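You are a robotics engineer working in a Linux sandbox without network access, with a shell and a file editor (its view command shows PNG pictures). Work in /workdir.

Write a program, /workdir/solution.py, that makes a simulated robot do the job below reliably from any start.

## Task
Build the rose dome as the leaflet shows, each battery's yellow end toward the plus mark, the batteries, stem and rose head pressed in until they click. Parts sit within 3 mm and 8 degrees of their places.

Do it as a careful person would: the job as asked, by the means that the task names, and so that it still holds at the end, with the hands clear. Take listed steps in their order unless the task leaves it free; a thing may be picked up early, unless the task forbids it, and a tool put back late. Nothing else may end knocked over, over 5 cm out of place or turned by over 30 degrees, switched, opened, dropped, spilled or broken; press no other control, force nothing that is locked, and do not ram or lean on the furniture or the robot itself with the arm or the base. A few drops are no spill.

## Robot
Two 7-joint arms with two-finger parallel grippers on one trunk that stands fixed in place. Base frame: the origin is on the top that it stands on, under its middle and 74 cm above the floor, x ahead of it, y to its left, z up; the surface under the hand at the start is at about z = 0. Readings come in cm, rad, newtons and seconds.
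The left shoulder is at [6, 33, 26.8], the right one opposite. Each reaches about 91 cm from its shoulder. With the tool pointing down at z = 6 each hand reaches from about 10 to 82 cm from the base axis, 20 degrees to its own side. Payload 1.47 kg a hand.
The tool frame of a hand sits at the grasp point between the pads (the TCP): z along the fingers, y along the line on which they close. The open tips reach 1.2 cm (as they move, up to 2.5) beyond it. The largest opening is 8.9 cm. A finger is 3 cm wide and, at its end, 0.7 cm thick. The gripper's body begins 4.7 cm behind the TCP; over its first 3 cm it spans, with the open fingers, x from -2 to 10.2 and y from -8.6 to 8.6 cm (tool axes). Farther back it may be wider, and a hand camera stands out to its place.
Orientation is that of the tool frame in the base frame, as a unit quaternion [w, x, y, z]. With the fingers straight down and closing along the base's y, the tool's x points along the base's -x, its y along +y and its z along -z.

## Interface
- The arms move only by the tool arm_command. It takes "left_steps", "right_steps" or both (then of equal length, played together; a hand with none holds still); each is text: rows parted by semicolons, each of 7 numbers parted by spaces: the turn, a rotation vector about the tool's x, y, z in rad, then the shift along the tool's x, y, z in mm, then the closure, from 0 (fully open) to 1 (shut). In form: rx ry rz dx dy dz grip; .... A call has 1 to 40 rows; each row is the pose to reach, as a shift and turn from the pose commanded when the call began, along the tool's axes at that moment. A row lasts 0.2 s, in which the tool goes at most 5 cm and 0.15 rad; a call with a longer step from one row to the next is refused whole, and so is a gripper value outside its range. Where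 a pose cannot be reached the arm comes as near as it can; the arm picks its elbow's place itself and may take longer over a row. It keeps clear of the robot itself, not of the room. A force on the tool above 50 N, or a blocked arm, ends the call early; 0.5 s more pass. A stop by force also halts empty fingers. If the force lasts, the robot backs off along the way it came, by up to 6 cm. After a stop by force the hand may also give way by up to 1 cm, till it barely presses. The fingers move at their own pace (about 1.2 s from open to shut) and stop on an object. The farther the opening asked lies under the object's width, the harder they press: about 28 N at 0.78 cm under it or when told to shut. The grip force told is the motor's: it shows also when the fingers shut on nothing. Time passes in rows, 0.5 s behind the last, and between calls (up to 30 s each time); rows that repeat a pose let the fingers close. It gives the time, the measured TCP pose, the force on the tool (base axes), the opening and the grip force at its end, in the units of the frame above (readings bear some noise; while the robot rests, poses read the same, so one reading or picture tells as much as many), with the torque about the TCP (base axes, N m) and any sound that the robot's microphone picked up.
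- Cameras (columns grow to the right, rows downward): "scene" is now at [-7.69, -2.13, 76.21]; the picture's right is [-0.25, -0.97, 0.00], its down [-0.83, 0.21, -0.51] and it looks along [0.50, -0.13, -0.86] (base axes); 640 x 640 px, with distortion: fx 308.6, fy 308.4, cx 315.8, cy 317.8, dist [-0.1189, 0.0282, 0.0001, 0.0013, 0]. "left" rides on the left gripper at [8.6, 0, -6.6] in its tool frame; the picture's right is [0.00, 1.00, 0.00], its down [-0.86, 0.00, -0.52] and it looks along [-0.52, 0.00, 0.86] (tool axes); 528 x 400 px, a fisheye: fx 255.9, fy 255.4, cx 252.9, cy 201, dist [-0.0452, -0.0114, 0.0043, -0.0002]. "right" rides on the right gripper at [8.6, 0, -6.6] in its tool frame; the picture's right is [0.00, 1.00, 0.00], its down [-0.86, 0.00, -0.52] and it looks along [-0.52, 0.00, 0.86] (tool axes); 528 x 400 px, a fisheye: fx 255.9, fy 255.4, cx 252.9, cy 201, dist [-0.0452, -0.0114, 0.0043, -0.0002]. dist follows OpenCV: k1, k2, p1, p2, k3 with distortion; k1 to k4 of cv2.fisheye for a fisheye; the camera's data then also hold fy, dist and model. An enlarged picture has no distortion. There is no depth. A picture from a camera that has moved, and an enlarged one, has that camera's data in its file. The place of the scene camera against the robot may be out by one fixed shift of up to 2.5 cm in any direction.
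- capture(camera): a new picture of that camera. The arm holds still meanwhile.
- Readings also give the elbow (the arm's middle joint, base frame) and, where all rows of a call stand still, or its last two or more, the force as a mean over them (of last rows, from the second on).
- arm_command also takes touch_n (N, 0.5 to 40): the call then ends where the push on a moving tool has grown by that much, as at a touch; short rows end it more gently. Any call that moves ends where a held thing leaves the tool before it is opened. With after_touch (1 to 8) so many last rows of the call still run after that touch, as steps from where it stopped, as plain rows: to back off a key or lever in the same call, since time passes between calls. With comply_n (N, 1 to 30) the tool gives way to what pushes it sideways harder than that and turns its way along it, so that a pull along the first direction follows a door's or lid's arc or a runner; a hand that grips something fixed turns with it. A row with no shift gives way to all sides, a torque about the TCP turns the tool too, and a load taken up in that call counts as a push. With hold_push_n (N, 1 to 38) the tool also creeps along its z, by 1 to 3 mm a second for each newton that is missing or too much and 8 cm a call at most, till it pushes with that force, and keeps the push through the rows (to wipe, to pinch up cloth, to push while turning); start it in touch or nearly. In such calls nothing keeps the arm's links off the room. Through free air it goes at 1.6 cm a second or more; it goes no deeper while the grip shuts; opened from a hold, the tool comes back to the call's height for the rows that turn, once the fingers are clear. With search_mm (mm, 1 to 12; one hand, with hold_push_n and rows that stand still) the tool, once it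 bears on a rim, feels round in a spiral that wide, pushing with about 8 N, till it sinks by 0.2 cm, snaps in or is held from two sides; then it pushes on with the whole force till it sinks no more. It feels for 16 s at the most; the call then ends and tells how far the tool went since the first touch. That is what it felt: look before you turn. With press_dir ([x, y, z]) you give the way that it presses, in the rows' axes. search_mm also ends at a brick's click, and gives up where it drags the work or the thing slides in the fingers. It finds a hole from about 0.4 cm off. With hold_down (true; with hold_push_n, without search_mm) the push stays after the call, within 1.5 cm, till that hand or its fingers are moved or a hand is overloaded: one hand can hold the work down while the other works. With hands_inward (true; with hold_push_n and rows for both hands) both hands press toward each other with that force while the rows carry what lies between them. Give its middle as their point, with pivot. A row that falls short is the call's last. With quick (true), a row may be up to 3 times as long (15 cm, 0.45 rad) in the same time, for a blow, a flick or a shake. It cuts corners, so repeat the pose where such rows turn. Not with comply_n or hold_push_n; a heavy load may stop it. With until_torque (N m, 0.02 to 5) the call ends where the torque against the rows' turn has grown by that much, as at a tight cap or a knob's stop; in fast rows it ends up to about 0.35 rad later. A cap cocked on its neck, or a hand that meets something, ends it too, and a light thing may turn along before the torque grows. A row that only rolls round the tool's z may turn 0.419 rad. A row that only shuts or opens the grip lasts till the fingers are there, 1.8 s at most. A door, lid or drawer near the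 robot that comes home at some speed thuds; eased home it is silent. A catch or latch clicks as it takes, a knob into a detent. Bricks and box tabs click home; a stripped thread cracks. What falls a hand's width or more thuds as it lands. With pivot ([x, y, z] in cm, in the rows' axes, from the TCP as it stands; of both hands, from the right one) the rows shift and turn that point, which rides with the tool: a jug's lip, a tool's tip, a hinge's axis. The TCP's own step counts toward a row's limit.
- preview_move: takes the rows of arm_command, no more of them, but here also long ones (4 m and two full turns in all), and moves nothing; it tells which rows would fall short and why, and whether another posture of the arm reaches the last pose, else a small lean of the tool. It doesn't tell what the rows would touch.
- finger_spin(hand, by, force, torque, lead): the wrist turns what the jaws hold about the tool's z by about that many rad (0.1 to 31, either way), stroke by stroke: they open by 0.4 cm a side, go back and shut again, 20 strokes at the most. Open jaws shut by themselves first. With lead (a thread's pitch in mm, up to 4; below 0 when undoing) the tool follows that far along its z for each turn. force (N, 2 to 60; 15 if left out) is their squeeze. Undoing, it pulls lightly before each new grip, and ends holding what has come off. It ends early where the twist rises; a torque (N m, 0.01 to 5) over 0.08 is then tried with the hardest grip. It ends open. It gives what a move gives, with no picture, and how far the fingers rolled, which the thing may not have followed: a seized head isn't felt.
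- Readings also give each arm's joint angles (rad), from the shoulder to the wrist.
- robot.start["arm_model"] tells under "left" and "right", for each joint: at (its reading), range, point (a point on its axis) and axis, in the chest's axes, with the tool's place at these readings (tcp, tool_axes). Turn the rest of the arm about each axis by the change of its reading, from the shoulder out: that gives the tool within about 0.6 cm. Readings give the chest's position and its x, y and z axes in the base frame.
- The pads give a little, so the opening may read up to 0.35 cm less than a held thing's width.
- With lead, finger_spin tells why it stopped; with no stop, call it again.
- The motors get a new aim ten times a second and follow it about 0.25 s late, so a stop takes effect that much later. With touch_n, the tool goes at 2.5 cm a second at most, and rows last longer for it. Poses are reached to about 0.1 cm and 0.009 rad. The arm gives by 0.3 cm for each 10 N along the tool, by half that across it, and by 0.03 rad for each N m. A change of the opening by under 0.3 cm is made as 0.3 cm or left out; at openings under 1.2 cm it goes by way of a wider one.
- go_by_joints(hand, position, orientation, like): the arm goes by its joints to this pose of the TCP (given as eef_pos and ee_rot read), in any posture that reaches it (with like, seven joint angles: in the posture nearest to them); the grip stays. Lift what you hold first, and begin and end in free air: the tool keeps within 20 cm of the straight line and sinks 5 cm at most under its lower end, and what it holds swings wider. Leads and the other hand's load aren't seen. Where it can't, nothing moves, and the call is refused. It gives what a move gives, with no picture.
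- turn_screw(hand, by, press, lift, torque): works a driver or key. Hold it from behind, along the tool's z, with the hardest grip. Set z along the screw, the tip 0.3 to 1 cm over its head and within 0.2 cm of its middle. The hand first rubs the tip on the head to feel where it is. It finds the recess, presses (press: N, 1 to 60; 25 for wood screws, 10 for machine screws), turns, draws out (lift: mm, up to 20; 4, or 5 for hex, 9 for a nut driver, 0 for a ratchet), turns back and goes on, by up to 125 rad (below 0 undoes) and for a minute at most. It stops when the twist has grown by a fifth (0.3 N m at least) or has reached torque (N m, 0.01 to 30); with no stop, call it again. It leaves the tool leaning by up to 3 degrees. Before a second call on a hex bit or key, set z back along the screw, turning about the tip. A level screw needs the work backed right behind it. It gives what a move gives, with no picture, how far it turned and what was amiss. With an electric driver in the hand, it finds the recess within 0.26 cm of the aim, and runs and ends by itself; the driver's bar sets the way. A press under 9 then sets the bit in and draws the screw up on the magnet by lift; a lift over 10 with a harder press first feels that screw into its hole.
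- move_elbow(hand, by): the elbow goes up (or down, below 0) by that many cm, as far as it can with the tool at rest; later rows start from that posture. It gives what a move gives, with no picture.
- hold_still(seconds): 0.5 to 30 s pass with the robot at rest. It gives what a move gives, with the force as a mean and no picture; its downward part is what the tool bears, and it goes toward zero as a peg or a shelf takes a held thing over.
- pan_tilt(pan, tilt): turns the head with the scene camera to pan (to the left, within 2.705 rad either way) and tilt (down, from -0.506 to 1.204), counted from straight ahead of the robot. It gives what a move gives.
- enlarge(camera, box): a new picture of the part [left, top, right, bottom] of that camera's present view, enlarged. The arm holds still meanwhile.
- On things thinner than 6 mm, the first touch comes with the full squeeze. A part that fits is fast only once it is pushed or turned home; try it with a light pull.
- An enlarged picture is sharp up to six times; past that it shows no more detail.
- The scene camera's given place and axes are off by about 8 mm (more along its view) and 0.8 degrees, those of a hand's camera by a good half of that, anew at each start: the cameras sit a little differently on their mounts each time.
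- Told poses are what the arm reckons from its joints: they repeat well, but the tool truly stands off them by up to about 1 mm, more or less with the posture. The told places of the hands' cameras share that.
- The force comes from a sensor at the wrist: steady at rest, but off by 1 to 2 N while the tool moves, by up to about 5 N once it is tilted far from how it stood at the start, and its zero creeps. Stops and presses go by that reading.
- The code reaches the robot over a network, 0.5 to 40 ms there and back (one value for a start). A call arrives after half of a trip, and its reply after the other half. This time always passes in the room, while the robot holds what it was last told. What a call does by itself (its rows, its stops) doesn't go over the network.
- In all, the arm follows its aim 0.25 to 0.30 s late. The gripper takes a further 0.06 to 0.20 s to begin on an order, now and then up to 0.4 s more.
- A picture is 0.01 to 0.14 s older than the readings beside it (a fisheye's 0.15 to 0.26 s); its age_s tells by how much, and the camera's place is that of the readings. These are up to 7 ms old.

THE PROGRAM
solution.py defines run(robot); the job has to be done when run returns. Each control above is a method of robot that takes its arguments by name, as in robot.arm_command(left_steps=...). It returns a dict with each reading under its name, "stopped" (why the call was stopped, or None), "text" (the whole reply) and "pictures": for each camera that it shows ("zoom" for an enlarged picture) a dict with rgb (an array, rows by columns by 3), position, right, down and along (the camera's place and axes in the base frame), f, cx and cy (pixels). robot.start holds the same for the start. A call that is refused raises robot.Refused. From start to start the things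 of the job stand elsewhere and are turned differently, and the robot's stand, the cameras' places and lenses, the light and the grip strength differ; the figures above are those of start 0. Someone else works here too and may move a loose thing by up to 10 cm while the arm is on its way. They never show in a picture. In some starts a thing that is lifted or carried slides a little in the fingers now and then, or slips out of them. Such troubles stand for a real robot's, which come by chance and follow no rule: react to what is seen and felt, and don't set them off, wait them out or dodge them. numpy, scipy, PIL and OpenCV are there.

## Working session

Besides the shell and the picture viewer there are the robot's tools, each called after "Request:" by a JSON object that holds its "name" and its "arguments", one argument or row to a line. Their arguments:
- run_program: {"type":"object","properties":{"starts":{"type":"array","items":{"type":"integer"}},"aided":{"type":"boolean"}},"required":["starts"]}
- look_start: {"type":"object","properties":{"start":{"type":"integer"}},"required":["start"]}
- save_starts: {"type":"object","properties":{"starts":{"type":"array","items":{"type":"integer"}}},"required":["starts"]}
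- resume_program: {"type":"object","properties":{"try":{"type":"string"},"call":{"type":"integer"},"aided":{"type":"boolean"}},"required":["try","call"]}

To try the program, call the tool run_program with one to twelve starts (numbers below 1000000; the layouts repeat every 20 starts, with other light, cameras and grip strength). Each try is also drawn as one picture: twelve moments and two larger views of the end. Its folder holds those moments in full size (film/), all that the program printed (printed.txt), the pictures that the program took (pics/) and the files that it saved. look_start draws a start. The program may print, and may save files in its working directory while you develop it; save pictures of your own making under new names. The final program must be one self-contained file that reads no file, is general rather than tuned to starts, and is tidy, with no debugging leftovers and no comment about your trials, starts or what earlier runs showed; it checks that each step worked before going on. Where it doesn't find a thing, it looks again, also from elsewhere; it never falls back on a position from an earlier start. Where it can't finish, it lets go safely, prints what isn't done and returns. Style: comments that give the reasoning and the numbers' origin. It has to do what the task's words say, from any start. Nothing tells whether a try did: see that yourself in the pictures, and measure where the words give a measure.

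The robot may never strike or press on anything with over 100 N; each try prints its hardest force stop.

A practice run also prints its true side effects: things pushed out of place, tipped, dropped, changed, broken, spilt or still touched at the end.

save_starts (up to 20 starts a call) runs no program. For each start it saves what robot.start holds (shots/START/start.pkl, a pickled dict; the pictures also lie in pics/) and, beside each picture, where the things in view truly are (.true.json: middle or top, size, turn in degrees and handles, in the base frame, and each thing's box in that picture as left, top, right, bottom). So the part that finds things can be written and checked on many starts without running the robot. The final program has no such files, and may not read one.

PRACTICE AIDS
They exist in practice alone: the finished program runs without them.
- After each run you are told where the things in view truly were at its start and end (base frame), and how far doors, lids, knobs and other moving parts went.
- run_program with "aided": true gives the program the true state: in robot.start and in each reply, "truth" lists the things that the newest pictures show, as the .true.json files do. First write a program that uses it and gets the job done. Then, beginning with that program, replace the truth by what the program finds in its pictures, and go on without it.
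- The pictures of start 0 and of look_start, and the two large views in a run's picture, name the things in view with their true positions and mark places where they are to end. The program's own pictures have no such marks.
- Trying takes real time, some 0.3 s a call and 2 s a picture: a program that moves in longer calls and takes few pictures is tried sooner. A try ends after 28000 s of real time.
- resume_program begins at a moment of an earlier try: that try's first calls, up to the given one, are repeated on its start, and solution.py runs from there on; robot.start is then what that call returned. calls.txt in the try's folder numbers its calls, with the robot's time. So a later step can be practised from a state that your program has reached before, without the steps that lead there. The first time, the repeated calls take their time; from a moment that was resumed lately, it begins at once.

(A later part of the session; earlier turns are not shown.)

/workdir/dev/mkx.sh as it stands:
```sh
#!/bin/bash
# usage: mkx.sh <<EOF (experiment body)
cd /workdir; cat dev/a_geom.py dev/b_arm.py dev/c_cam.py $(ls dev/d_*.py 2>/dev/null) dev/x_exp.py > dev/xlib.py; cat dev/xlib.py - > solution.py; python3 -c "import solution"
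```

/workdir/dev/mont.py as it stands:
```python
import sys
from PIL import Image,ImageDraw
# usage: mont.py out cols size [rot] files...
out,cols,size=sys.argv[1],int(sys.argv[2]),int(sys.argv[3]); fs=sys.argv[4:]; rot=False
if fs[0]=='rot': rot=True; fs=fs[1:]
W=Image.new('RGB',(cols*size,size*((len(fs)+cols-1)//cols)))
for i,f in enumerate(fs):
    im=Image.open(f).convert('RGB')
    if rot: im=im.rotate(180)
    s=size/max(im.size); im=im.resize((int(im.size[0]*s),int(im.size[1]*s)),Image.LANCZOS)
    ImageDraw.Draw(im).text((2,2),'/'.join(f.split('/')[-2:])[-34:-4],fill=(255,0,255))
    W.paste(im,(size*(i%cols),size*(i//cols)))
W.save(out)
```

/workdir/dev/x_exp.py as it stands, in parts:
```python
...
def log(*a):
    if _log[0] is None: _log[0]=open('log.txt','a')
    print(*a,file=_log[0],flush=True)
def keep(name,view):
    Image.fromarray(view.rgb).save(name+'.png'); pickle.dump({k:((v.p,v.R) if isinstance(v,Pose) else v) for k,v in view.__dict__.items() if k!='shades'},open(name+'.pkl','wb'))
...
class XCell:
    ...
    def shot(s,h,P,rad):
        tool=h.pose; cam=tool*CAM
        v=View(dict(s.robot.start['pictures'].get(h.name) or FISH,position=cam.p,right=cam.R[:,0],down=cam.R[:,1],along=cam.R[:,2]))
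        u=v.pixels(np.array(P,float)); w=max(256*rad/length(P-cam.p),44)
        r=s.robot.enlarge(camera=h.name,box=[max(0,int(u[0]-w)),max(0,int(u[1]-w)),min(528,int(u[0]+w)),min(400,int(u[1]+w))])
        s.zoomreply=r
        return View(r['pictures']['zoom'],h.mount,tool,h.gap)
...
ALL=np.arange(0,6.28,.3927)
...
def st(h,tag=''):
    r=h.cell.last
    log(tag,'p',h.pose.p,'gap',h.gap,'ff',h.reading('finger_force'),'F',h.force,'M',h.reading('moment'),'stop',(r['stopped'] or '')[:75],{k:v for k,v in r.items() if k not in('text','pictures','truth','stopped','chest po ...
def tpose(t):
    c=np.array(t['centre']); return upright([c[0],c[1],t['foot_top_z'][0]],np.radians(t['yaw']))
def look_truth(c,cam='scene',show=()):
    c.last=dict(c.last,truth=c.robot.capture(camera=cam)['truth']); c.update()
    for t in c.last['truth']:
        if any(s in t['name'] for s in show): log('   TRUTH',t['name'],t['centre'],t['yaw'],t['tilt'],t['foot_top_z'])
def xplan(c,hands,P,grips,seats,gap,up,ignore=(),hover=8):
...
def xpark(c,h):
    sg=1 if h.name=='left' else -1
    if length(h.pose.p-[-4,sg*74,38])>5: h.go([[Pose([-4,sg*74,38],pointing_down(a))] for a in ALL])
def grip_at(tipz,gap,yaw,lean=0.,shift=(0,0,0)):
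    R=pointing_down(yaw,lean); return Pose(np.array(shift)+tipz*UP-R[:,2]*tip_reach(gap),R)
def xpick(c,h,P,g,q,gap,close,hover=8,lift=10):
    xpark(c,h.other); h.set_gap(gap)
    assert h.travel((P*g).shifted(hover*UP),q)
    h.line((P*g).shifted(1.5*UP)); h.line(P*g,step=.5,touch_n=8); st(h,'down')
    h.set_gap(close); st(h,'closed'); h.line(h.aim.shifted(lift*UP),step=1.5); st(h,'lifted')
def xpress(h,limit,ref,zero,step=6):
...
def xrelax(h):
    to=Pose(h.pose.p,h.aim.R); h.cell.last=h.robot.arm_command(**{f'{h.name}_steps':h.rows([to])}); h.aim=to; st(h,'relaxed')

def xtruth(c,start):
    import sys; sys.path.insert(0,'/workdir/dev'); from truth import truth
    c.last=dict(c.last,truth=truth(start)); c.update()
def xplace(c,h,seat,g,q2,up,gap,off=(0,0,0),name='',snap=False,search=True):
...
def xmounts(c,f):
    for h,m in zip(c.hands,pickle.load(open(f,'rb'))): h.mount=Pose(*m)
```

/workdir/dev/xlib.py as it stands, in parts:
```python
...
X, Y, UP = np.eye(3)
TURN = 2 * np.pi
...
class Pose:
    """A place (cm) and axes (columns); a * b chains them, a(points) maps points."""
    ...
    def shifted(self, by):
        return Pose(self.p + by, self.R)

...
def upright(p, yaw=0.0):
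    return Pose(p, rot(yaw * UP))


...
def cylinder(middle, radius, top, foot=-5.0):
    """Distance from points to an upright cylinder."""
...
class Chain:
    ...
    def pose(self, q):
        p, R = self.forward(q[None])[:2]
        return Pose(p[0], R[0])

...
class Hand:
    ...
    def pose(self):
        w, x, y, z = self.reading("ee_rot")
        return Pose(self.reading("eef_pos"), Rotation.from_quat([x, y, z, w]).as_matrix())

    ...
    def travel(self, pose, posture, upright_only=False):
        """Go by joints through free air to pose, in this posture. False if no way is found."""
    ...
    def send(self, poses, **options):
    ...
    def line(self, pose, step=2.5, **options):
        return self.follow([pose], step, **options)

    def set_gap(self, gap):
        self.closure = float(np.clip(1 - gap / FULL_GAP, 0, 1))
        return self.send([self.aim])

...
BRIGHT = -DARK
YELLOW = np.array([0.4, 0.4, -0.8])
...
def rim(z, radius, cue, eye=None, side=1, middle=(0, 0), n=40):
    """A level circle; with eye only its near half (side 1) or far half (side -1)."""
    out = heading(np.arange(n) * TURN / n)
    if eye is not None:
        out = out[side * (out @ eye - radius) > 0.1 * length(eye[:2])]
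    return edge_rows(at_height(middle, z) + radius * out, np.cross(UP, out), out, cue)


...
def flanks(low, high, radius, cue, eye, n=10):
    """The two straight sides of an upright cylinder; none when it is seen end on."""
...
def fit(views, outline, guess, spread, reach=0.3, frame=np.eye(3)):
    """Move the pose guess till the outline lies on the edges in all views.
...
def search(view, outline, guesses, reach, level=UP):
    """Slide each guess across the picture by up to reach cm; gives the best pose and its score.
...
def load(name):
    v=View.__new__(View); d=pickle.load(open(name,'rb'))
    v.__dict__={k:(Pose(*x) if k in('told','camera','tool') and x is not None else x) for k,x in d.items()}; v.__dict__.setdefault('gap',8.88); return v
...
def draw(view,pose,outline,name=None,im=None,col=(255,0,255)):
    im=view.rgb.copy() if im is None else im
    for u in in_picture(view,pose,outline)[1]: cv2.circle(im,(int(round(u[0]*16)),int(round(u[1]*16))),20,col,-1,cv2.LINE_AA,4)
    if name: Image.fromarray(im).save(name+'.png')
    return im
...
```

View /tmp/m.png

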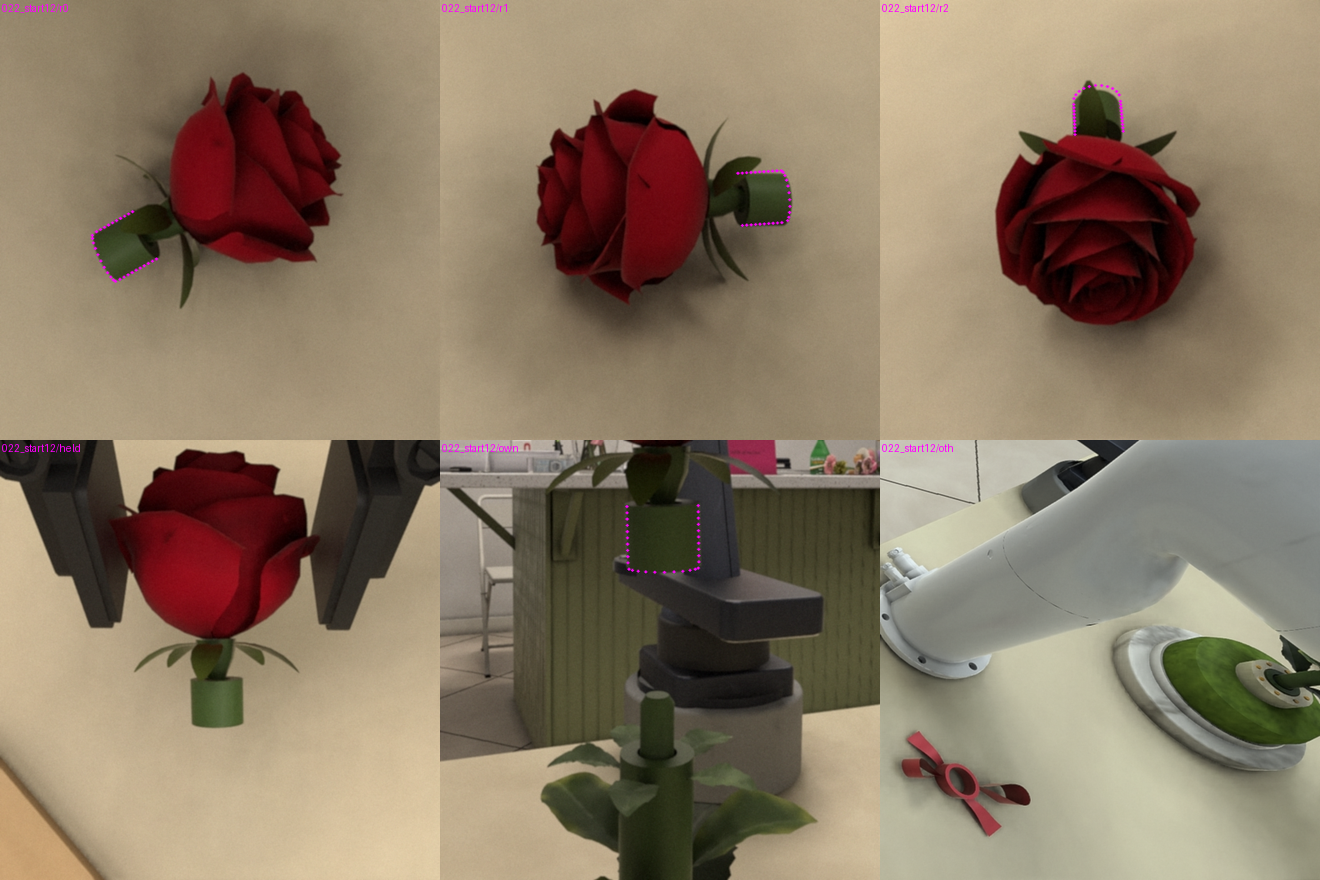

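```bash
cd /workdir; dev/mkx.sh <<'E'
def run(robot):
    c=XCell(robot); xtruth(c,12); xmounts(c,'/workdir/runs/020_start12/mounts.pkl'); B=upright([23.314,-11.408,0],np.radians(-33.28)); L,R=c.hands; T=dict(c.T)
    for n in('battery0','battery1','cover','ring','stem','pair','trio','star','head'): c.obs.pop(n)
    c.obs['base']=cylinder(B.p,7.4,5); c.obs['stem']=cylinder(B.p,4.6,10.2); c.obs['head']=cylinder(B.p,2.6,18)
    h=L; obs=dict(c.obs); look_truth(c,'left',['head']); c.obs=dict(obs)
    G=h.aim.shifted(-3.15*UP); zero=h.force
    h.line(G.shifted(-.3*UP),step=.3,touch_n=3); st(h,'touch'); log(h.pose.p-G.p); keep('r0',h.shot(B.p+13*UP,3.5))
    if h.pose.p[2]-G.p[2]>.7:
        d=h.aim.R.T@-UP
        h.send([h.aim]*3,hold_push_n=6,search_mm=4,press_dir=[float(v) for v in d]); st(h,'search'); log(h.pose.p-G.p)
    xpress(h,42,G.p,zero,5); xrelax(h); keep('r1',h.shot(B.p+13*UP,3.5))
    h.set_gap(7); h.line(h.aim.shifted(-6*h.aim.axis)); keep('r2',h.shot(B.p+13*UP,6)); look_truth(c,'left',['head','stem','base']); c.obs=dict(obs)
    S=lambda z,n:[B*upright([0,0,z],a*TURN/n) for a in range(n)]
    n='dome'; P=tpose(T[n])
    h,g,seat,q1,q2=xplan(c,c.hands,P,[grip_at(18.6,2.2,a) for a in ALL],S(1.6,16),4.5,18,ignore=[n],hover=4)
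    xpick(c,h,P,g,q1,4.5,0,hover=4,lift=20); c.obs.pop(n); keep('d0',h.shot(h.pose([0,0,8]),12)); keep('d1',h.shot(h.pose([0,0,1]),3)); obs=dict(c.obs); look_truth(c,h.name,['dome']); c.obs=dict(obs)
    D=seat*g; assert h.travel(D.shifted(18*UP),q2,True); keep('d2',h.shot(B.p+12*UP,12))
    h.line(D.shifted(4*UP),step=1,touch_n=4); st(h,'mid'); log(h.pose.p-D.p); keep('d3',h.shot(B.p+3*UP,8))
    h.line(D.shifted(-.3*UP),step=.3,touch_n=4); st(h,'touch'); log(h.pose.p-D.p)
    h.set_gap(4.5); h.line(h.aim.shifted(6*UP)); keep('d4',h.shot(B.p+8*UP,12)); look_truth(c,h.name,['dome','base']); c.obs=dict(obs); c.obs['dome']=cylinder(B.p,6,22.4)
    n='bow'; P=tpose(T[n]); P=P*Pose([0,0,0]); log(T[n])
    h,g,seat,q1,q2=xplan(c,c.hands,P,[grip_at(.25,2.9,a) for a in (-.47,np.pi-.47)],S(20.0,2),4.0,4.5,ignore=[n])
    xpark(c,h.other); h.set_gap(4.2); assert h.travel((P*g).shifted(6*UP),q1); keep('b0',h.shot(P.p+UP,5.5))
    h.line((P*g).shifted(1.5*UP)); h.line(P*g,step=.5,touch_n=5); st(h,'down'); keep('b1',h.shot(P.p+UP,4))
    for w in (3.3,3.0,2.7): h.set_gap(w); st(h,'close')
    h.line(h.aim.shifted(10*UP),step=1.5); st(h,'lifted'); keep('b2',h.shot(h.pose([0,0,1.5]),4)); c.obs.pop(n)
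    xplace(c,h,seat,g,q2,2.8,4.0,name='bw'); look_truth(c,h.name,['dome','bow'])
E
```

```text
(no output)
```

Request:
{"name": "resume_program", "arguments": {
  "try": "022_start12",
  "call": 200,
  "aided": true
}}

```text
start 12: the program crashed; ended at 317 s after 46 calls; force stops 0; side effects: none; picture: runs/023_start12/film.png
truly, at the start (base frame, cm): marble dome base middle [23.3, -11.5, 3.2], turned -33.0 degrees; moss cover middle [28.0, -29.6, 2.0], turned 85.0 degrees; light ring middle [52.2, 5.1, 0.6], turned 32.0 degrees; large leaf pair middle [43.2, 26.8, 1.9], turned -110.0 degrees; small leaf trio middle [39.5, 9.9, 0.9], turned -174.0 degrees; sepal star middle [40.8, -6.4, 0.6], turned -170.0 degrees; clear dome middle [43.8, -21.6, 10.4], turned 104.0 degrees; satin bow middle [18.9, -43.7, 1.4], turned 53.0 degrees; battery middle [17.5, 4.8, 0.7], turned 174.0 degrees; battery middle [36.1, 4.0, 0.7], turned -179.0 degrees; rose stem middle [50.1, 38.5, 5.1], turned -79.0 degrees; silk rose head middle [28.9, 28.4, 2.0], turned 141.0 degrees; peg board middle [47.8, 29.4, 1.4], turned -79.0 degrees; battery rest middle [28.3, 9.5, 0.6], turned -90.0 degrees; leaflet middle [67.5, -9.4, 13.3], turned -92.0 degrees
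truly, at the end (base frame, cm): marble dome base middle [23.3, -11.5, 3.2], turned -33.0 degrees; moss cover middle [23.3, -11.5, 4.4], turned 102.0 degrees; light ring middle [23.3, -11.5, 5.8], turned -33.0 degrees; large leaf pair middle [23.2, -11.5, 7.8], turned 143.0 degrees; small leaf trio middle [22.8, -11.7, 9.5], turned -157.0 degrees; sepal star middle [23.3, -11.4, 11.0], turned 111.0 degrees; clear dome middle [23.3, -11.4, 12.0], turned 124.0 degrees; satin bow middle [18.9, -43.7, 1.4], turned 53.0 degrees; rose stem middle [23.3, -11.5, 8.7], turned -169.0 degrees; silk rose head middle [23.3, -11.4, 14.7], turned 34.0 degrees; battery rest middle [28.3, 9.5, 0.6], turned -90.0 degrees
Traceback (most recent call last):
  File "solution.py", line 980, in run
    h,g,seat,q1,q2=xplan(c,c.hands,P,[grip_at(.25,2.9,a) for a in (-.47,np.pi-.47)],S(20.0,2),4.0,4.5,ignore=[n])
                   ~~~~~^^^^^^^^^^^^^^^^^^^^^^^^^^^^^^^^^^^^^^^^^^^^^^^^^^^^^^^^^^^^^^^^^^^^^^^^^^^^^^^^^^^^^^^^^
  File "solution.py", line 888, in xplan
    log('plan',best[0],best[1].name); assert np.isfinite(best[0])
                                             ~~~~~~~~~~~^^^^^^^^^
AssertionError
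```

```bash
cd /workdir; d=$(ls -d runs/* | tail -1); echo $d; cut -c1-200 $d/log.txt; tail -1 $d/calls.txt; python3 dev/mont.py /tmp/m.png 5 340 rot $(ls -tr $d/*.png | grep -v film)
```

```text
runs/023_start12
   TRUTH silk rose head [23.4, -11.4, 17.8] 34.0 4 [14.5, 21.1]
touch p [ 24.2  -11.72  17.18] gap 5.02 ff 27.5 F [ 0.2 -1.1  0. ] M [-0.02, 0.01, -0.02] stop stopped in row 11 (left hand): the force on the tool changed by as much as  {}
[ 0.   -0.07  0.83]
STOP [ 24.42 -11.88  16.4 ] [ 24.2  -11.72  17.18] [0.876 0.785 0.075 1.243 0.466 1.934 0.579] [-0.225] stopped in row 3 (left hand): it sank and bears again, or is held from two sides; the commanded 
search p [ 24.42 -11.88  16.4 ] gap 5.02 ff 27.4 F [-0.6 -0.2  0.1] M [-0.02, -0.03, -0.05] stop stopped in row 3 (left hand): it sank and bears again, or is held from two  {'the left tool went since 
[ 0.22 -0.23  0.05]
   press aim [ 0.206 -0.2   -0.1  ] at [ 0.21 -0.24  0.05] F [-0.3  0.7  2.6] M [0.02, 0.03, -0.04] 5.02 None None
   press aim [ 0.191 -0.164 -0.25 ] at [ 0.21 -0.25  0.05] F [-0.3  1.   4.8] M [0.07, 0.06, -0.05] 5.02 None None
   press aim [ 0.175 -0.124 -0.4  ] at [ 0.22 -0.22  0.05] F [-0.7  0.7  8.9] M [0.03, 0.06, -0.03] 5.02 None None
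   press aim [ 0.156 -0.087 -0.55 ] at [ 0.21 -0.22  0.05] F [ 0.4  0.8 13. ] M [0.07, 0.08, -0.04] 5.02 None None
   press aim [ 0.148 -0.049 -0.7  ] at [ 0.2  -0.23  0.05] F [ 0.5  1.1 15.1] M [0.11, 0.09, -0.05] 5.02 None None
   press aim [ 0.141 -0.009 -0.85 ] at [ 0.21 -0.19  0.05] F [ 0.3  0.3 16.7] M [0.08, 0.12, -0.05] 5.02 None None
   press aim [ 0.132  0.024 -1.   ] at [ 0.23 -0.19  0.05] F [ 0.2  0.8 21. ] M [0.11, 0.14, -0.04] 5.02 None None
   press aim [ 0.121  0.062 -1.15 ] at [ 0.25 -0.2   0.04] F [ 0.1  1.1 23.2] M [0.15, 0.17, -0.05] 5.02 None None
   press aim [ 0.11   0.103 -1.3  ] at [ 0.24 -0.22  0.04] F [ 0.8  1.9 27.3] M [0.21, 0.18, -0.06] 5.02 None None
   press aim [ 0.106  0.151 -1.45 ] at [ 0.25 -0.19  0.04] F [ 0.7  1.2 28.9] M [0.19, 0.21, -0.05] 5.02 None None
   press aim [ 0.101  0.193 -1.6  ] at [ 0.29 -0.19  0.04] F [ 0.7  1.3 33. ] M [0.25, 0.25, -0.08] 5.02 None None
   press aim [ 0.095  0.236 -1.75 ] at [ 0.32 -0.21  0.03] F [ 0.7  1.8 35.2] M [0.24, 0.25, -0.06] 5.02 None None
   press aim [ 0.09   0.284 -1.9  ] at [ 0.32 -0.18  0.03] F [ 1.4  1.4 38.9] M [0.22, 0.24, -0.04] 5.02 None None
   press aim [ 0.097  0.316 -1.993] at [ 0.35 -0.19 -0.01] F [ 1.6  1.  40.3] M [0.16, 0.24, -0.06] 5.02 None None
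relaxed p [ 24.56 -11.9   16.36] gap 5.02 ff 26.4 F [-1.1 -1.3  0.2] M [-0.11, -0.03, -0.08] stop  {}
   TRUTH marble dome base [23.3, -11.5, 3.2] -33.0 0 [0.0, 6.4]
   TRUTH rose stem [23.3, -11.5, 8.7] -169.0 0 [4.8, 12.5]
   TRUTH silk rose head [23.3, -11.4, 14.7] 34.0 0 [11.6, 17.9]
plan 0.3618402981411273 left
down p [ 43.84 -21.6   21.12] gap 4.52 ff 0.1 F [-0.6 -0.3  0.1] M [0.04, -0.09, 0.02] stop  {}
closed p [ 43.85 -21.59  21.12] gap 2.13 ff 27.8 F [ 0.  -0.2  0.2] M [0.08, -0.19, 0.02] stop  {}
LOST [ 43.76 -21.46  29.79] [ 43.8   -21.6    41.096] [ 0.967  0.963 -0.01   0.379  0.01   1.799  0.424] [6.562] ight_joint angles: [-1.688, -0.173, -0.105, 1.791, -0.021, 1.527, -1.4]
right_elbow: [5.39, -32.99, 56.6]
left joints allow a turn about the tool's z of: [3.491, -2.618]
chest position: [-0.0, -0.0, 26.8]
chest axes: [[1.0, 0.0, 0.0], [0.0, 1.0, 0.0], [0.0, 0.0, 1.0]]
head pan, tilt: [-0.183, 1.066]
lifted p [ 43.76 -21.46  29.79] gap 2.13 ff 28.1 F [-0.3 -0.5 -2.6] M [0.1, -0.02, 0.01] stop  {}
   TRUTH marble dome base [23.3, -11.5, 3.2] -33.0 0 [0.0, 6.4]
   TRUTH clear dome [44.6, -22.0, 19.1] 102.0 0 [8.7, 29.5]
mid p [ 23.37 -11.37  26.67] gap 2.13 ff 28.1 F [-0.2 -0.3 -2.5] M [0.06, 0.0, 0.02] stop  {}
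[0.056 0.038 3.974]
touch p [ 23.38 -11.41  25.92] gap 2.13 ff 27.6 F [-0.3 -0.2 -2.6] M [0.03, -0.03, 0.01] stop stopped in row 5 (left hand): the force on the tool changed by as much as w {}
[ 0.066 -0.002  3.224]
   TRUTH marble dome base [23.3, -11.5, 3.2] -33.0 0 [0.0, 6.4]
   TRUTH clear dome [23.3, -11.4, 12.0] 124.0 0 [1.6, 22.4]
{'name': 'satin bow', 'centre': [18.9, -43.7, 1.4], 'size': [9.5, 8.0, 2.7], 'yaw': 53.0, 'tilt': 0, 'foot_top_z': [0.0, 2.7], 'box': [71, -25, 160, 53]}
plan inf left
246 317.2 s capture
```

View /tmp/m.png

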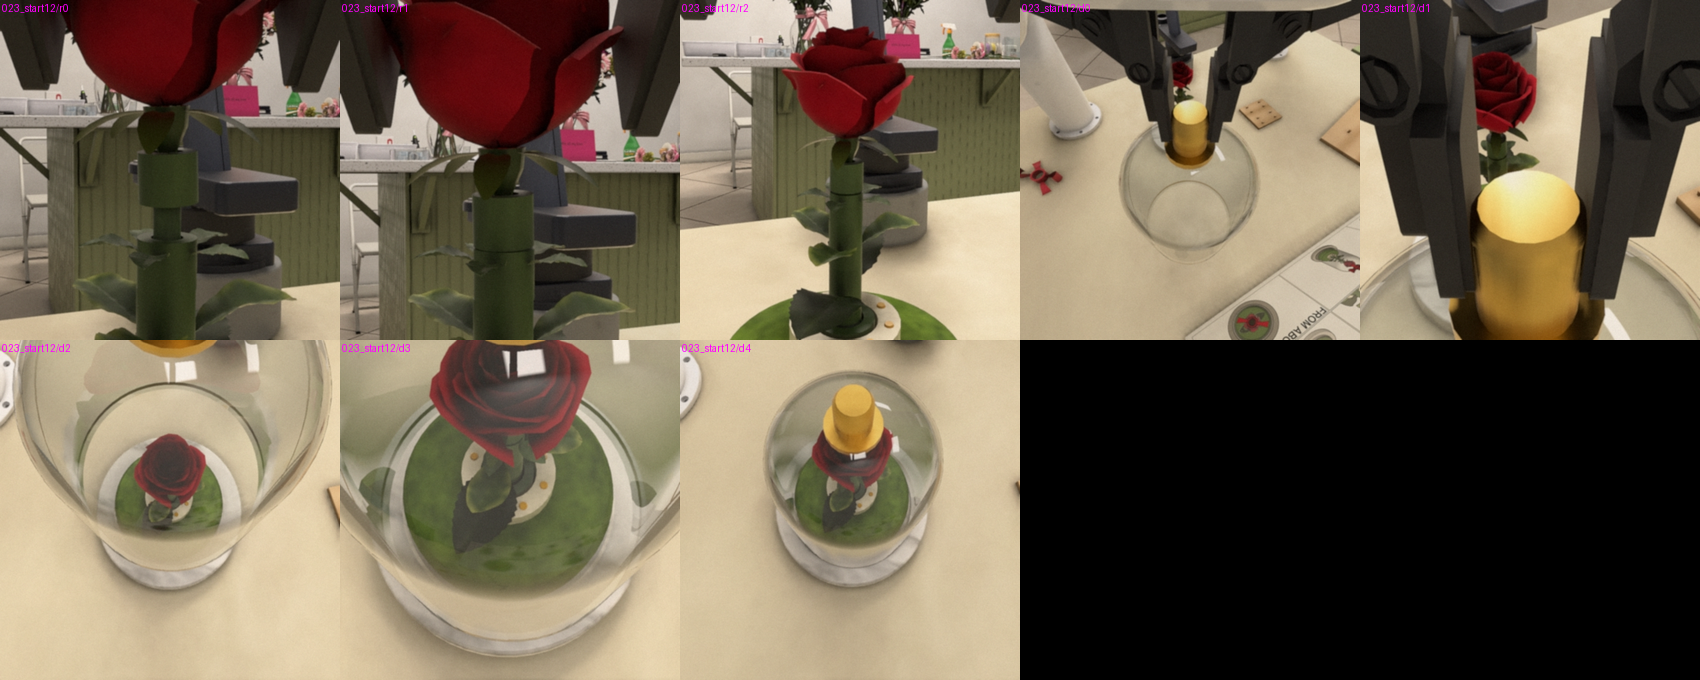

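```bash
cd /workdir; grep '^search' runs/023_start12/log.txt | cut -c150-400; sed -n '218,246p' runs/023_start12/calls.txt | tr '\n' ';'; python3 - <<'E'
import sys; sys.path.insert(0,'dev')
from xlib import *
def knob(eye): return np.vstack([rim(20.8,.95,BRIGHT,eye,-1),flanks(18.6,20.5,1.1,YELLOW,eye),rim(20.8,.95,BRIGHT,eye,1)])
v=load('runs/023_start12/d1.pkl'); g=upright(v.tool.p-21.12*UP+[0,0,0])
p,s=search(v,knob,[g],2.0); print('\n',v.tool.p,v.tool.R[:,0],v.tool.R[:,2],p.p,s); p,s=fit([v],knob,p,[.5,.5,.01,.001,.001,.001]); print(p.p,s); draw(v,p,knob,'/tmp/a')
E
```

```text
n, or is held from two  {'the left tool went since the first touch': [0.21, -0.15, -0.11], 'heard': 'snap'}
218 286.8 s arm_command;219 287.6 s arm_command;220 288.3 s arm_command;221 289.1 s arm_command;222 289.1 s enlarge;223 290.5 s arm_command;224 291.7 s arm_command;225 291.7 s enlarge;226 292.0 s capture;227 294.1 s arm_command;228 295.5 s go_by_joints;229 296.9 s go_by_joints;230 298.3 s go_by_joints;231 299.2 s arm_command;232 300.4 s arm_command;233 301.8 s arm_command;234 303.7 s arm_command;235 303.8 s enlarge;236 303.9 s enlarge;237 304.1 s capture;238 306.3 s go_by_joints;239 306.3 s enlarge;240 312.8 s arm_command;241 312.9 s enlarge;242 314.6 s arm_command;243 315.8 s arm_command;244 317.0 s arm_command;245 317.0 s enlarge;246 317.2 s capture;
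 [ 43.76 -21.46  29.79] [ 0.858 -0.513 -0.002] [-0.002  0.001 -1.   ] [ 44.691 -22.009   8.67 ] 0.7603859906977074
[ 44.654 -21.968   8.67 ] 0.3711637832845251
```

```bash
cd /workdir; dev/mkx.sh <<'E'
def run(robot):
    c=XCell(robot); xtruth(c,12); xmounts(c,'/workdir/runs/020_start12/mounts.pkl'); B=upright([23.314,-11.408,0],np.radians(-33.28)); L,R=c.hands; T=dict(c.T)
    for n in('battery0','battery1','cover','ring','stem','pair','trio','star','head'): c.obs.pop(n)
    c.obs['base']=cylinder(B.p,7.4,5); c.obs['dome']=cylinder(B.p,6,22.4)
    S=lambda z,n:[B*upright([0,0,z],a*TURN/n) for a in range(n)]
    n='bow'; P=tpose(T[n])
    G=[grip_at(.2+1.5*abs(np.sin(l)),2.9,a,l) for a in (-.47,np.pi-.47) for l in (0,.15,-.15,.3,-.3)]
    h,g,seat,q1,q2=xplan(c,c.hands,P,G,S(20.0,2),4.0,4.5,ignore=[n],hover=6); log(g.p,g.axis)
    xpark(c,h.other); h.set_gap(4.2); assert h.travel((P*g).shifted(6*UP),q1); keep('b0',h.shot(P.p+UP,5.5))
    h.line((P*g).shifted(1.5*UP)); h.line(P*g,step=.5,touch_n=5); st(h,'down'); log(h.pose.p-(P*g).p); keep('b1',h.shot(P.p+UP,4))
    for w in (3.3,3.0,2.7,2.4): h.set_gap(w); st(h,'close'); keep(f'c{w}',h.shot(P.p+UP,3))
    h.line(h.aim.shifted(10*UP),step=1.5); st(h,'lifted'); keep('b2',h.shot(h.pose([0,0,1.5]),4)); c.obs.pop(n)
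    xplace(c,h,seat,g,q2,2.8,4.0,name='bw'); look_truth(c,h.name,['dome','bow'])
E
```

```text
(no output)
```

Request:
{"name": "resume_program", "arguments": {
  "try": "023_start12",
  "call": 246,
  "aided": true
}}

```text
start 12: the program crashed; ended at 343 s after 22 calls; force stops 0; side effects: rd bow is still touched; picture: runs/024_start12/film.png
truly, at the start (base frame, cm): marble dome base middle [23.3, -11.5, 3.2], turned -33.0 degrees; moss cover middle [28.0, -29.6, 2.0], turned 85.0 degrees; light ring middle [52.2, 5.1, 0.6], turned 32.0 degrees; large leaf pair middle [43.2, 26.8, 1.9], turned -110.0 degrees; small leaf trio middle [39.5, 9.9, 0.9], turned -174.0 degrees; sepal star middle [40.8, -6.4, 0.6], turned -170.0 degrees; clear dome middle [43.8, -21.6, 10.4], turned 104.0 degrees; satin bow middle [18.9, -43.7, 1.4], turned 53.0 degrees; battery middle [17.5, 4.8, 0.7], turned 174.0 degrees; battery middle [36.1, 4.0, 0.7], turned -179.0 degrees; rose stem middle [50.1, 38.5, 5.1], turned -79.0 degrees; silk rose head middle [28.9, 28.4, 2.0], turned 141.0 degrees; peg board middle [47.8, 29.4, 1.4], turned -79.0 degrees; battery rest middle [28.3, 9.5, 0.6], turned -90.0 degrees; leaflet middle [67.5, -9.4, 13.3], turned -92.0 degrees
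truly, at the end (base frame, cm): marble dome base middle [23.3, -11.5, 3.2], turned -33.0 degrees; moss cover middle [23.3, -11.5, 4.4], turned 102.0 degrees; light ring middle [23.3, -11.5, 5.8], turned -33.0 degrees; large leaf pair middle [23.2, -11.5, 7.8], turned 143.0 degrees; small leaf trio middle [22.8, -11.7, 9.5], turned -157.0 degrees; sepal star middle [23.3, -11.4, 11.0], turned 111.0 degrees; clear dome middle [23.3, -11.4, 12.0], turned 124.0 degrees; satin bow middle [18.9, -43.7, 11.3], turned 52.0 degrees; rose stem middle [23.3, -11.5, 8.7], turned -169.0 degrees; silk rose head middle [23.3, -11.4, 14.7], turned 34.0 degrees
Traceback (most recent call last):
  File "solution.py", line 971, in run
    xplace(c,h,seat,g,q2,2.8,4.0,name='bw'); look_truth(c,h.name,['dome','bow'])
    ~~~~~~^^^^^^^^^^^^^^^^^^^^^^^^^^^^^^^^^
  File "solution.py", line 921, in xplace
    assert h.travel(T.shifted((up+2)*UP),q2,True); keep(name+'0',h.shot(seat.p+up*UP,6))
           ~~~~~~~~^^^^^^^^^^^^^^^^^^^^^^^^^^^^^^
AssertionError
```

```bash
cd /workdir; d=$(ls -d runs/* | tail -1); echo $d; cut -c1-240 $d/log.txt; python3 dev/mont.py /tmp/m.png 5 340 rot $(ls -tr $d/*.png | grep -v film)
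```

```text
runs/024_start12
plan 5.2386767345223175 right
[ 0.651 -0.331  3.005] [-0.263  0.134 -0.955]
refused right it found no way there; nothing moved [ 28.98 -50.69  29.63] [ 19.556 -43.379   9.005] [-1.538 -0.836  0.578  2.393  0.464  1.52   0.033] [-1.344 -1.478  1.23   2.998  0.921  1.502  1.495]
down p [ 19.63 -43.38   3.01] gap 4.22 ff 0.1 F [ 0.4  0.5 -0.4] M [-0.08, 0.1, 0.03] stop  {}
[ 0.074 -0.001  0.005]
close p [ 19.62 -43.38   3.  ] gap 3.31 ff 0.1 F [ 0.   0.6 -0.1] M [-0.08, 0.04, 0.04] stop  {}
close p [ 19.62 -43.38   3.  ] gap 3.0 ff 0.1 F [0.2 0.5 0. ] M [-0.07, 0.06, 0.03] stop  {}
close p [ 19.62 -43.38   3.01] gap 2.77 ff 1.9 F [ 0.   0.5 -0.1] M [-0.06, 0.06, 0.03] stop  {}
close p [ 19.62 -43.38   3.01] gap 2.55 ff 4.7 F [0.  0.7 0.2] M [-0.09, 0.05, 0.04] stop  {}
lifted p [ 19.64 -43.35  13.  ] gap 2.47 ff 2.5 F [ 0.4  0.5 -0.3] M [-0.09, 0.09, 0.04] stop  {}
```

View /tmp/m.png

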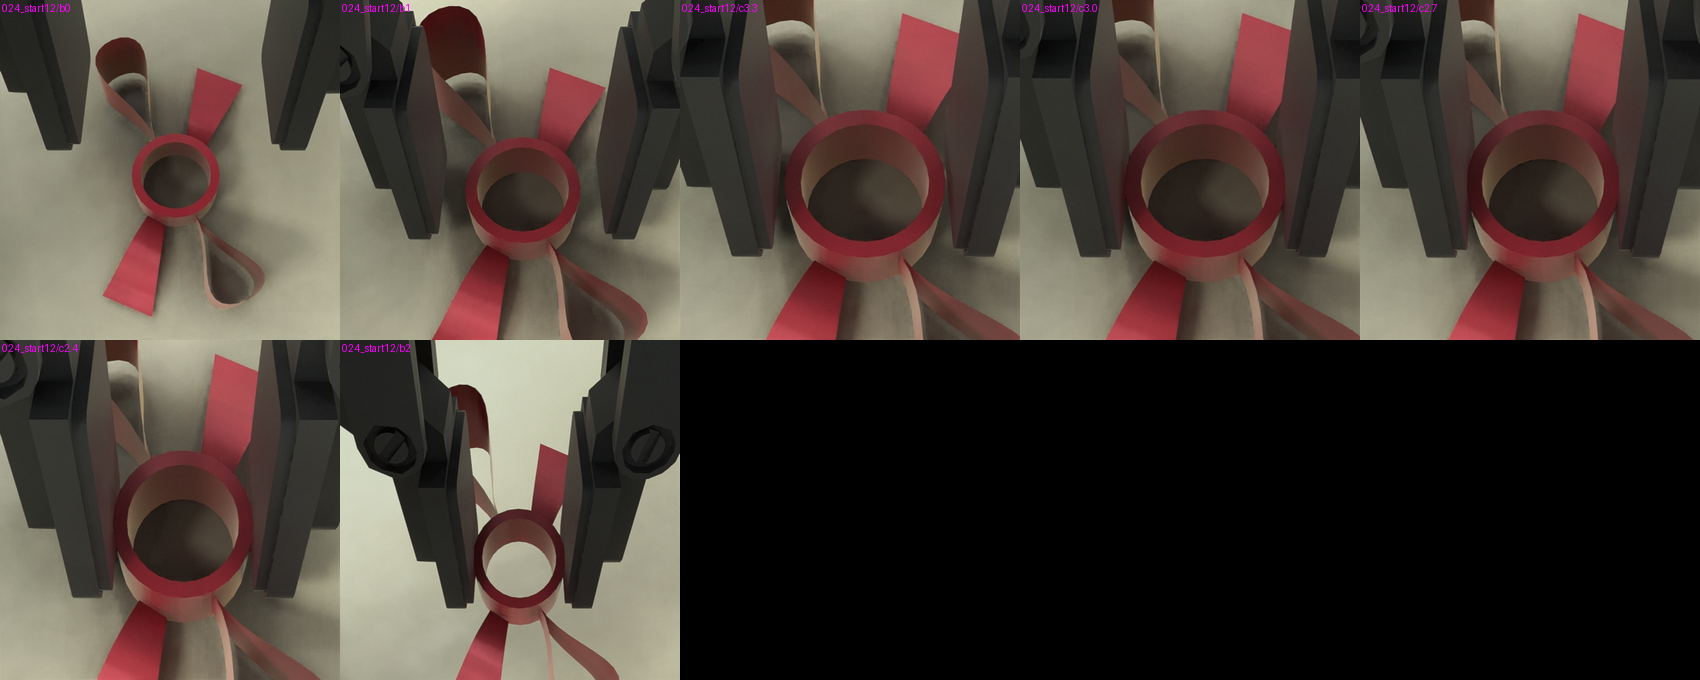

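```bash
cd /workdir; python3 - <<'E'
t=open('/workdir/solution.py').read(); b=t[t.index('def run(robot)'):].replace("(3.3,3.0,2.7,2.4)","(2.7,)").replace("; keep(f'c{w}',h.shot(P.p+UP,3))","")
open('/tmp/body.py','w').write(b)
E
sed -i 's/assert h.travel(T.shifted((up+2)\*UP),q2,True)/assert h.travel(T.shifted((up+2)*UP),q2)/' dev/x_exp.py; dev/mkx.sh < /tmp/body.py
```

```text
(no output)
```

Request:
{"name": "resume_program", "arguments": {
  "try": "023_start12",
  "call": 246,
  "aided": true
}}

```text
start 12: the program ran to its end; ended at 373 s after 27 calls; force stops 0; side effects: none; picture: runs/025_start12/film.png
truly, at the start (base frame, cm): marble dome base middle [23.3, -11.5, 3.2], turned -33.0 degrees; moss cover middle [28.0, -29.6, 2.0], turned 85.0 degrees; light ring middle [52.2, 5.1, 0.6], turned 32.0 degrees; large leaf pair middle [43.2, 26.8, 1.9], turned -110.0 degrees; small leaf trio middle [39.5, 9.9, 0.9], turned -174.0 degrees; sepal star middle [40.8, -6.4, 0.6], turned -170.0 degrees; clear dome middle [43.8, -21.6, 10.4], turned 104.0 degrees; satin bow middle [18.9, -43.7, 1.4], turned 53.0 degrees; battery middle [17.5, 4.8, 0.7], turned 174.0 degrees; battery middle [36.1, 4.0, 0.7], turned -179.0 degrees; rose stem middle [50.1, 38.5, 5.1], turned -79.0 degrees; silk rose head middle [28.9, 28.4, 2.0], turned 141.0 degrees; peg board middle [47.8, 29.4, 1.4], turned -79.0 degrees; battery rest middle [28.3, 9.5, 0.6], turned -90.0 degrees; leaflet middle [67.5, -9.4, 13.3], turned -92.0 degrees
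truly, at the end (base frame, cm): marble dome base middle [23.3, -11.5, 3.2], turned -33.0 degrees; moss cover middle [23.3, -11.5, 4.4], turned 102.0 degrees; light ring middle [23.3, -11.5, 5.8], turned -33.0 degrees; large leaf pair middle [23.2, -11.5, 7.8], turned 143.0 degrees; small leaf trio middle [22.8, -11.7, 9.5], turned -157.0 degrees; clear dome middle [23.4, -11.4, 12.0], turned 125.0 degrees; satin bow middle [23.4, -11.4, 21.0], turned -38.0 degrees; silk rose head middle [23.3, -11.4, 14.7], turned 34.0 degrees; battery rest middle [28.3, 9.5, 0.6], turned -90.0 degrees
```

```bash
cd /workdir; d=$(ls -d runs/* | tail -1); echo $d; cut -c1-290 $d/log.txt | tail -12; python3 dev/mont.py /tmp/m.png 4 340 rot $(ls -tr $d/b[2w]*.png | grep -v film)
```

```text
runs/025_start12
close p [ 19.53 -43.41   3.04] gap 2.81 ff 3.0 F [0.1 0.8 0. ] M [-0.12, 0.06, 0.04] stop  {}
lifted p [ 19.54 -43.36  13.04] gap 2.77 ff 1.8 F [ 0.1  0.6 -0.6] M [-0.11, 0.05, 0.03] stop  {}
touch p [ 23.67 -12.02  23.87] gap 2.89 ff 3.9 F [0.2 0.3 0.4] M [-0.07, 0.05, 0.03] stop stopped in row 9 (right hand): the force on the tool changed by as much as  {}
above seat [-0.007  0.022  0.865]
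search p [ 23.26 -11.46  22.45] gap 2.85 ff 16.3 F [ 1.7 -0.9  4.9] M [-0.12, -0.05, -0.04] stop  {'the right tool went since the first touch': [-0.23, 0.25, -0.24]}
above seat [-0.417  0.582 -0.555]
touch p [ 23.15 -11.44  22.52] gap 2.85 ff 3.5 F [ 1.  -0.2  1.6] M [-0.12, -0.07, 0.0] stop  {}
above seat [-0.527  0.602 -0.485]
open p [ 23.09 -11.43  22.48] gap 4.03 ff 0.0 F [-0.1  0.4  0.8] M [-0.09, -0.02, 0.02] stop  {}
   TRUTH marble dome base [23.3, -11.5, 3.2] -33.0 0 [0.0, 6.4]
   TRUTH clear dome [23.4, -11.4, 12.0] 125.0 0 [1.6, 22.4]
   TRUTH satin bow [23.4, -11.4, 21.0] -38.0 0 [19.6, 22.3]
```

View /tmp/m.png

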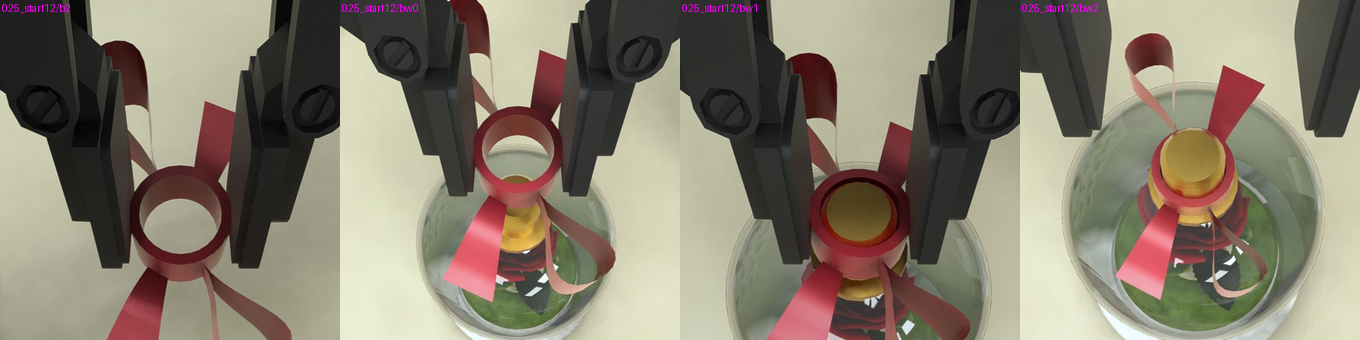

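View /workdir/runs/025_start12/film.png

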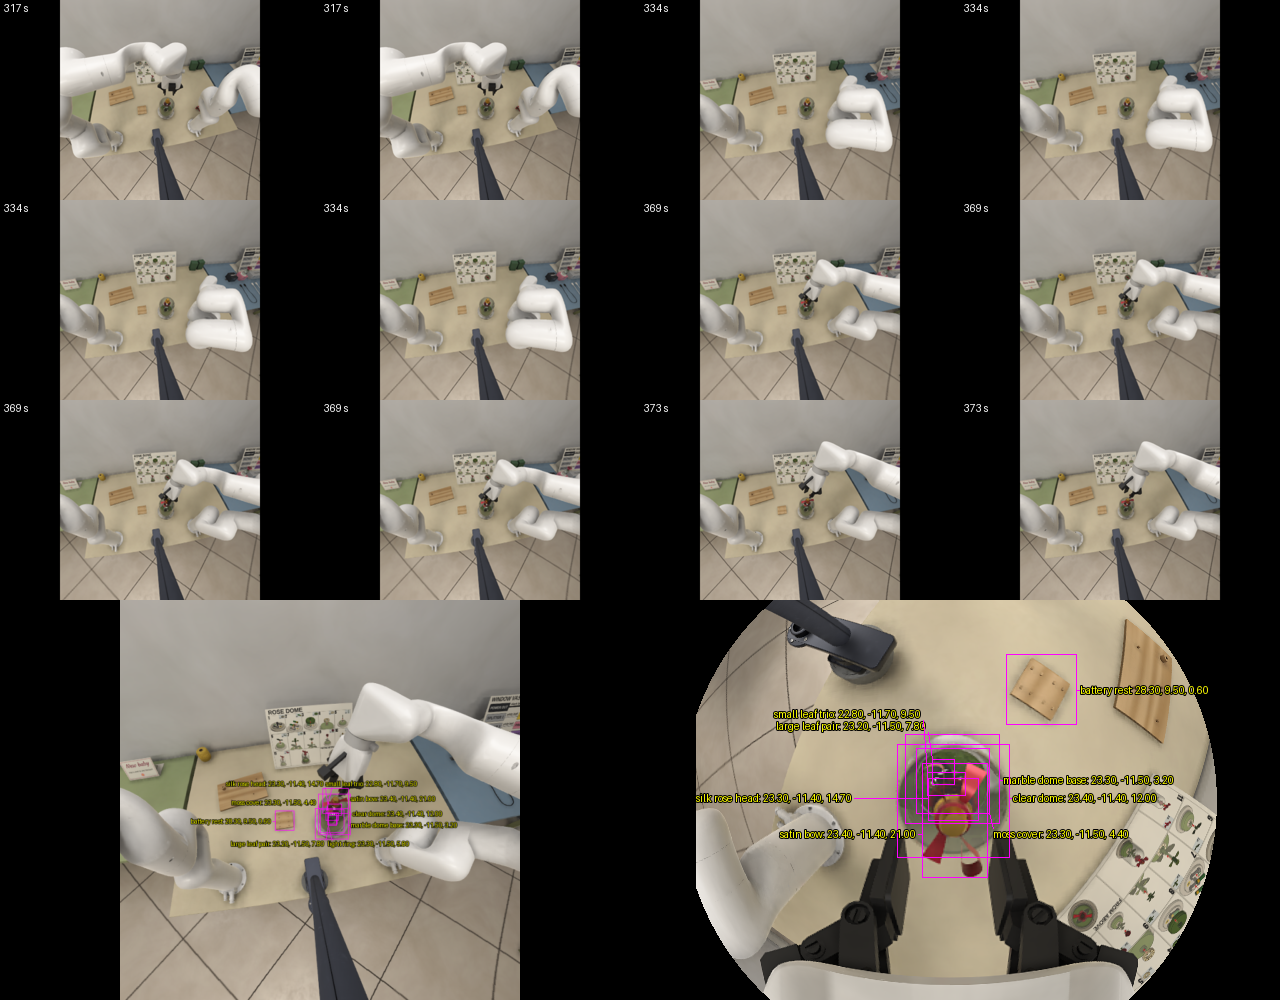

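```bash
cd /workdir; cp dev/survey_prog.py solution.py
```

```text
(no output)
```

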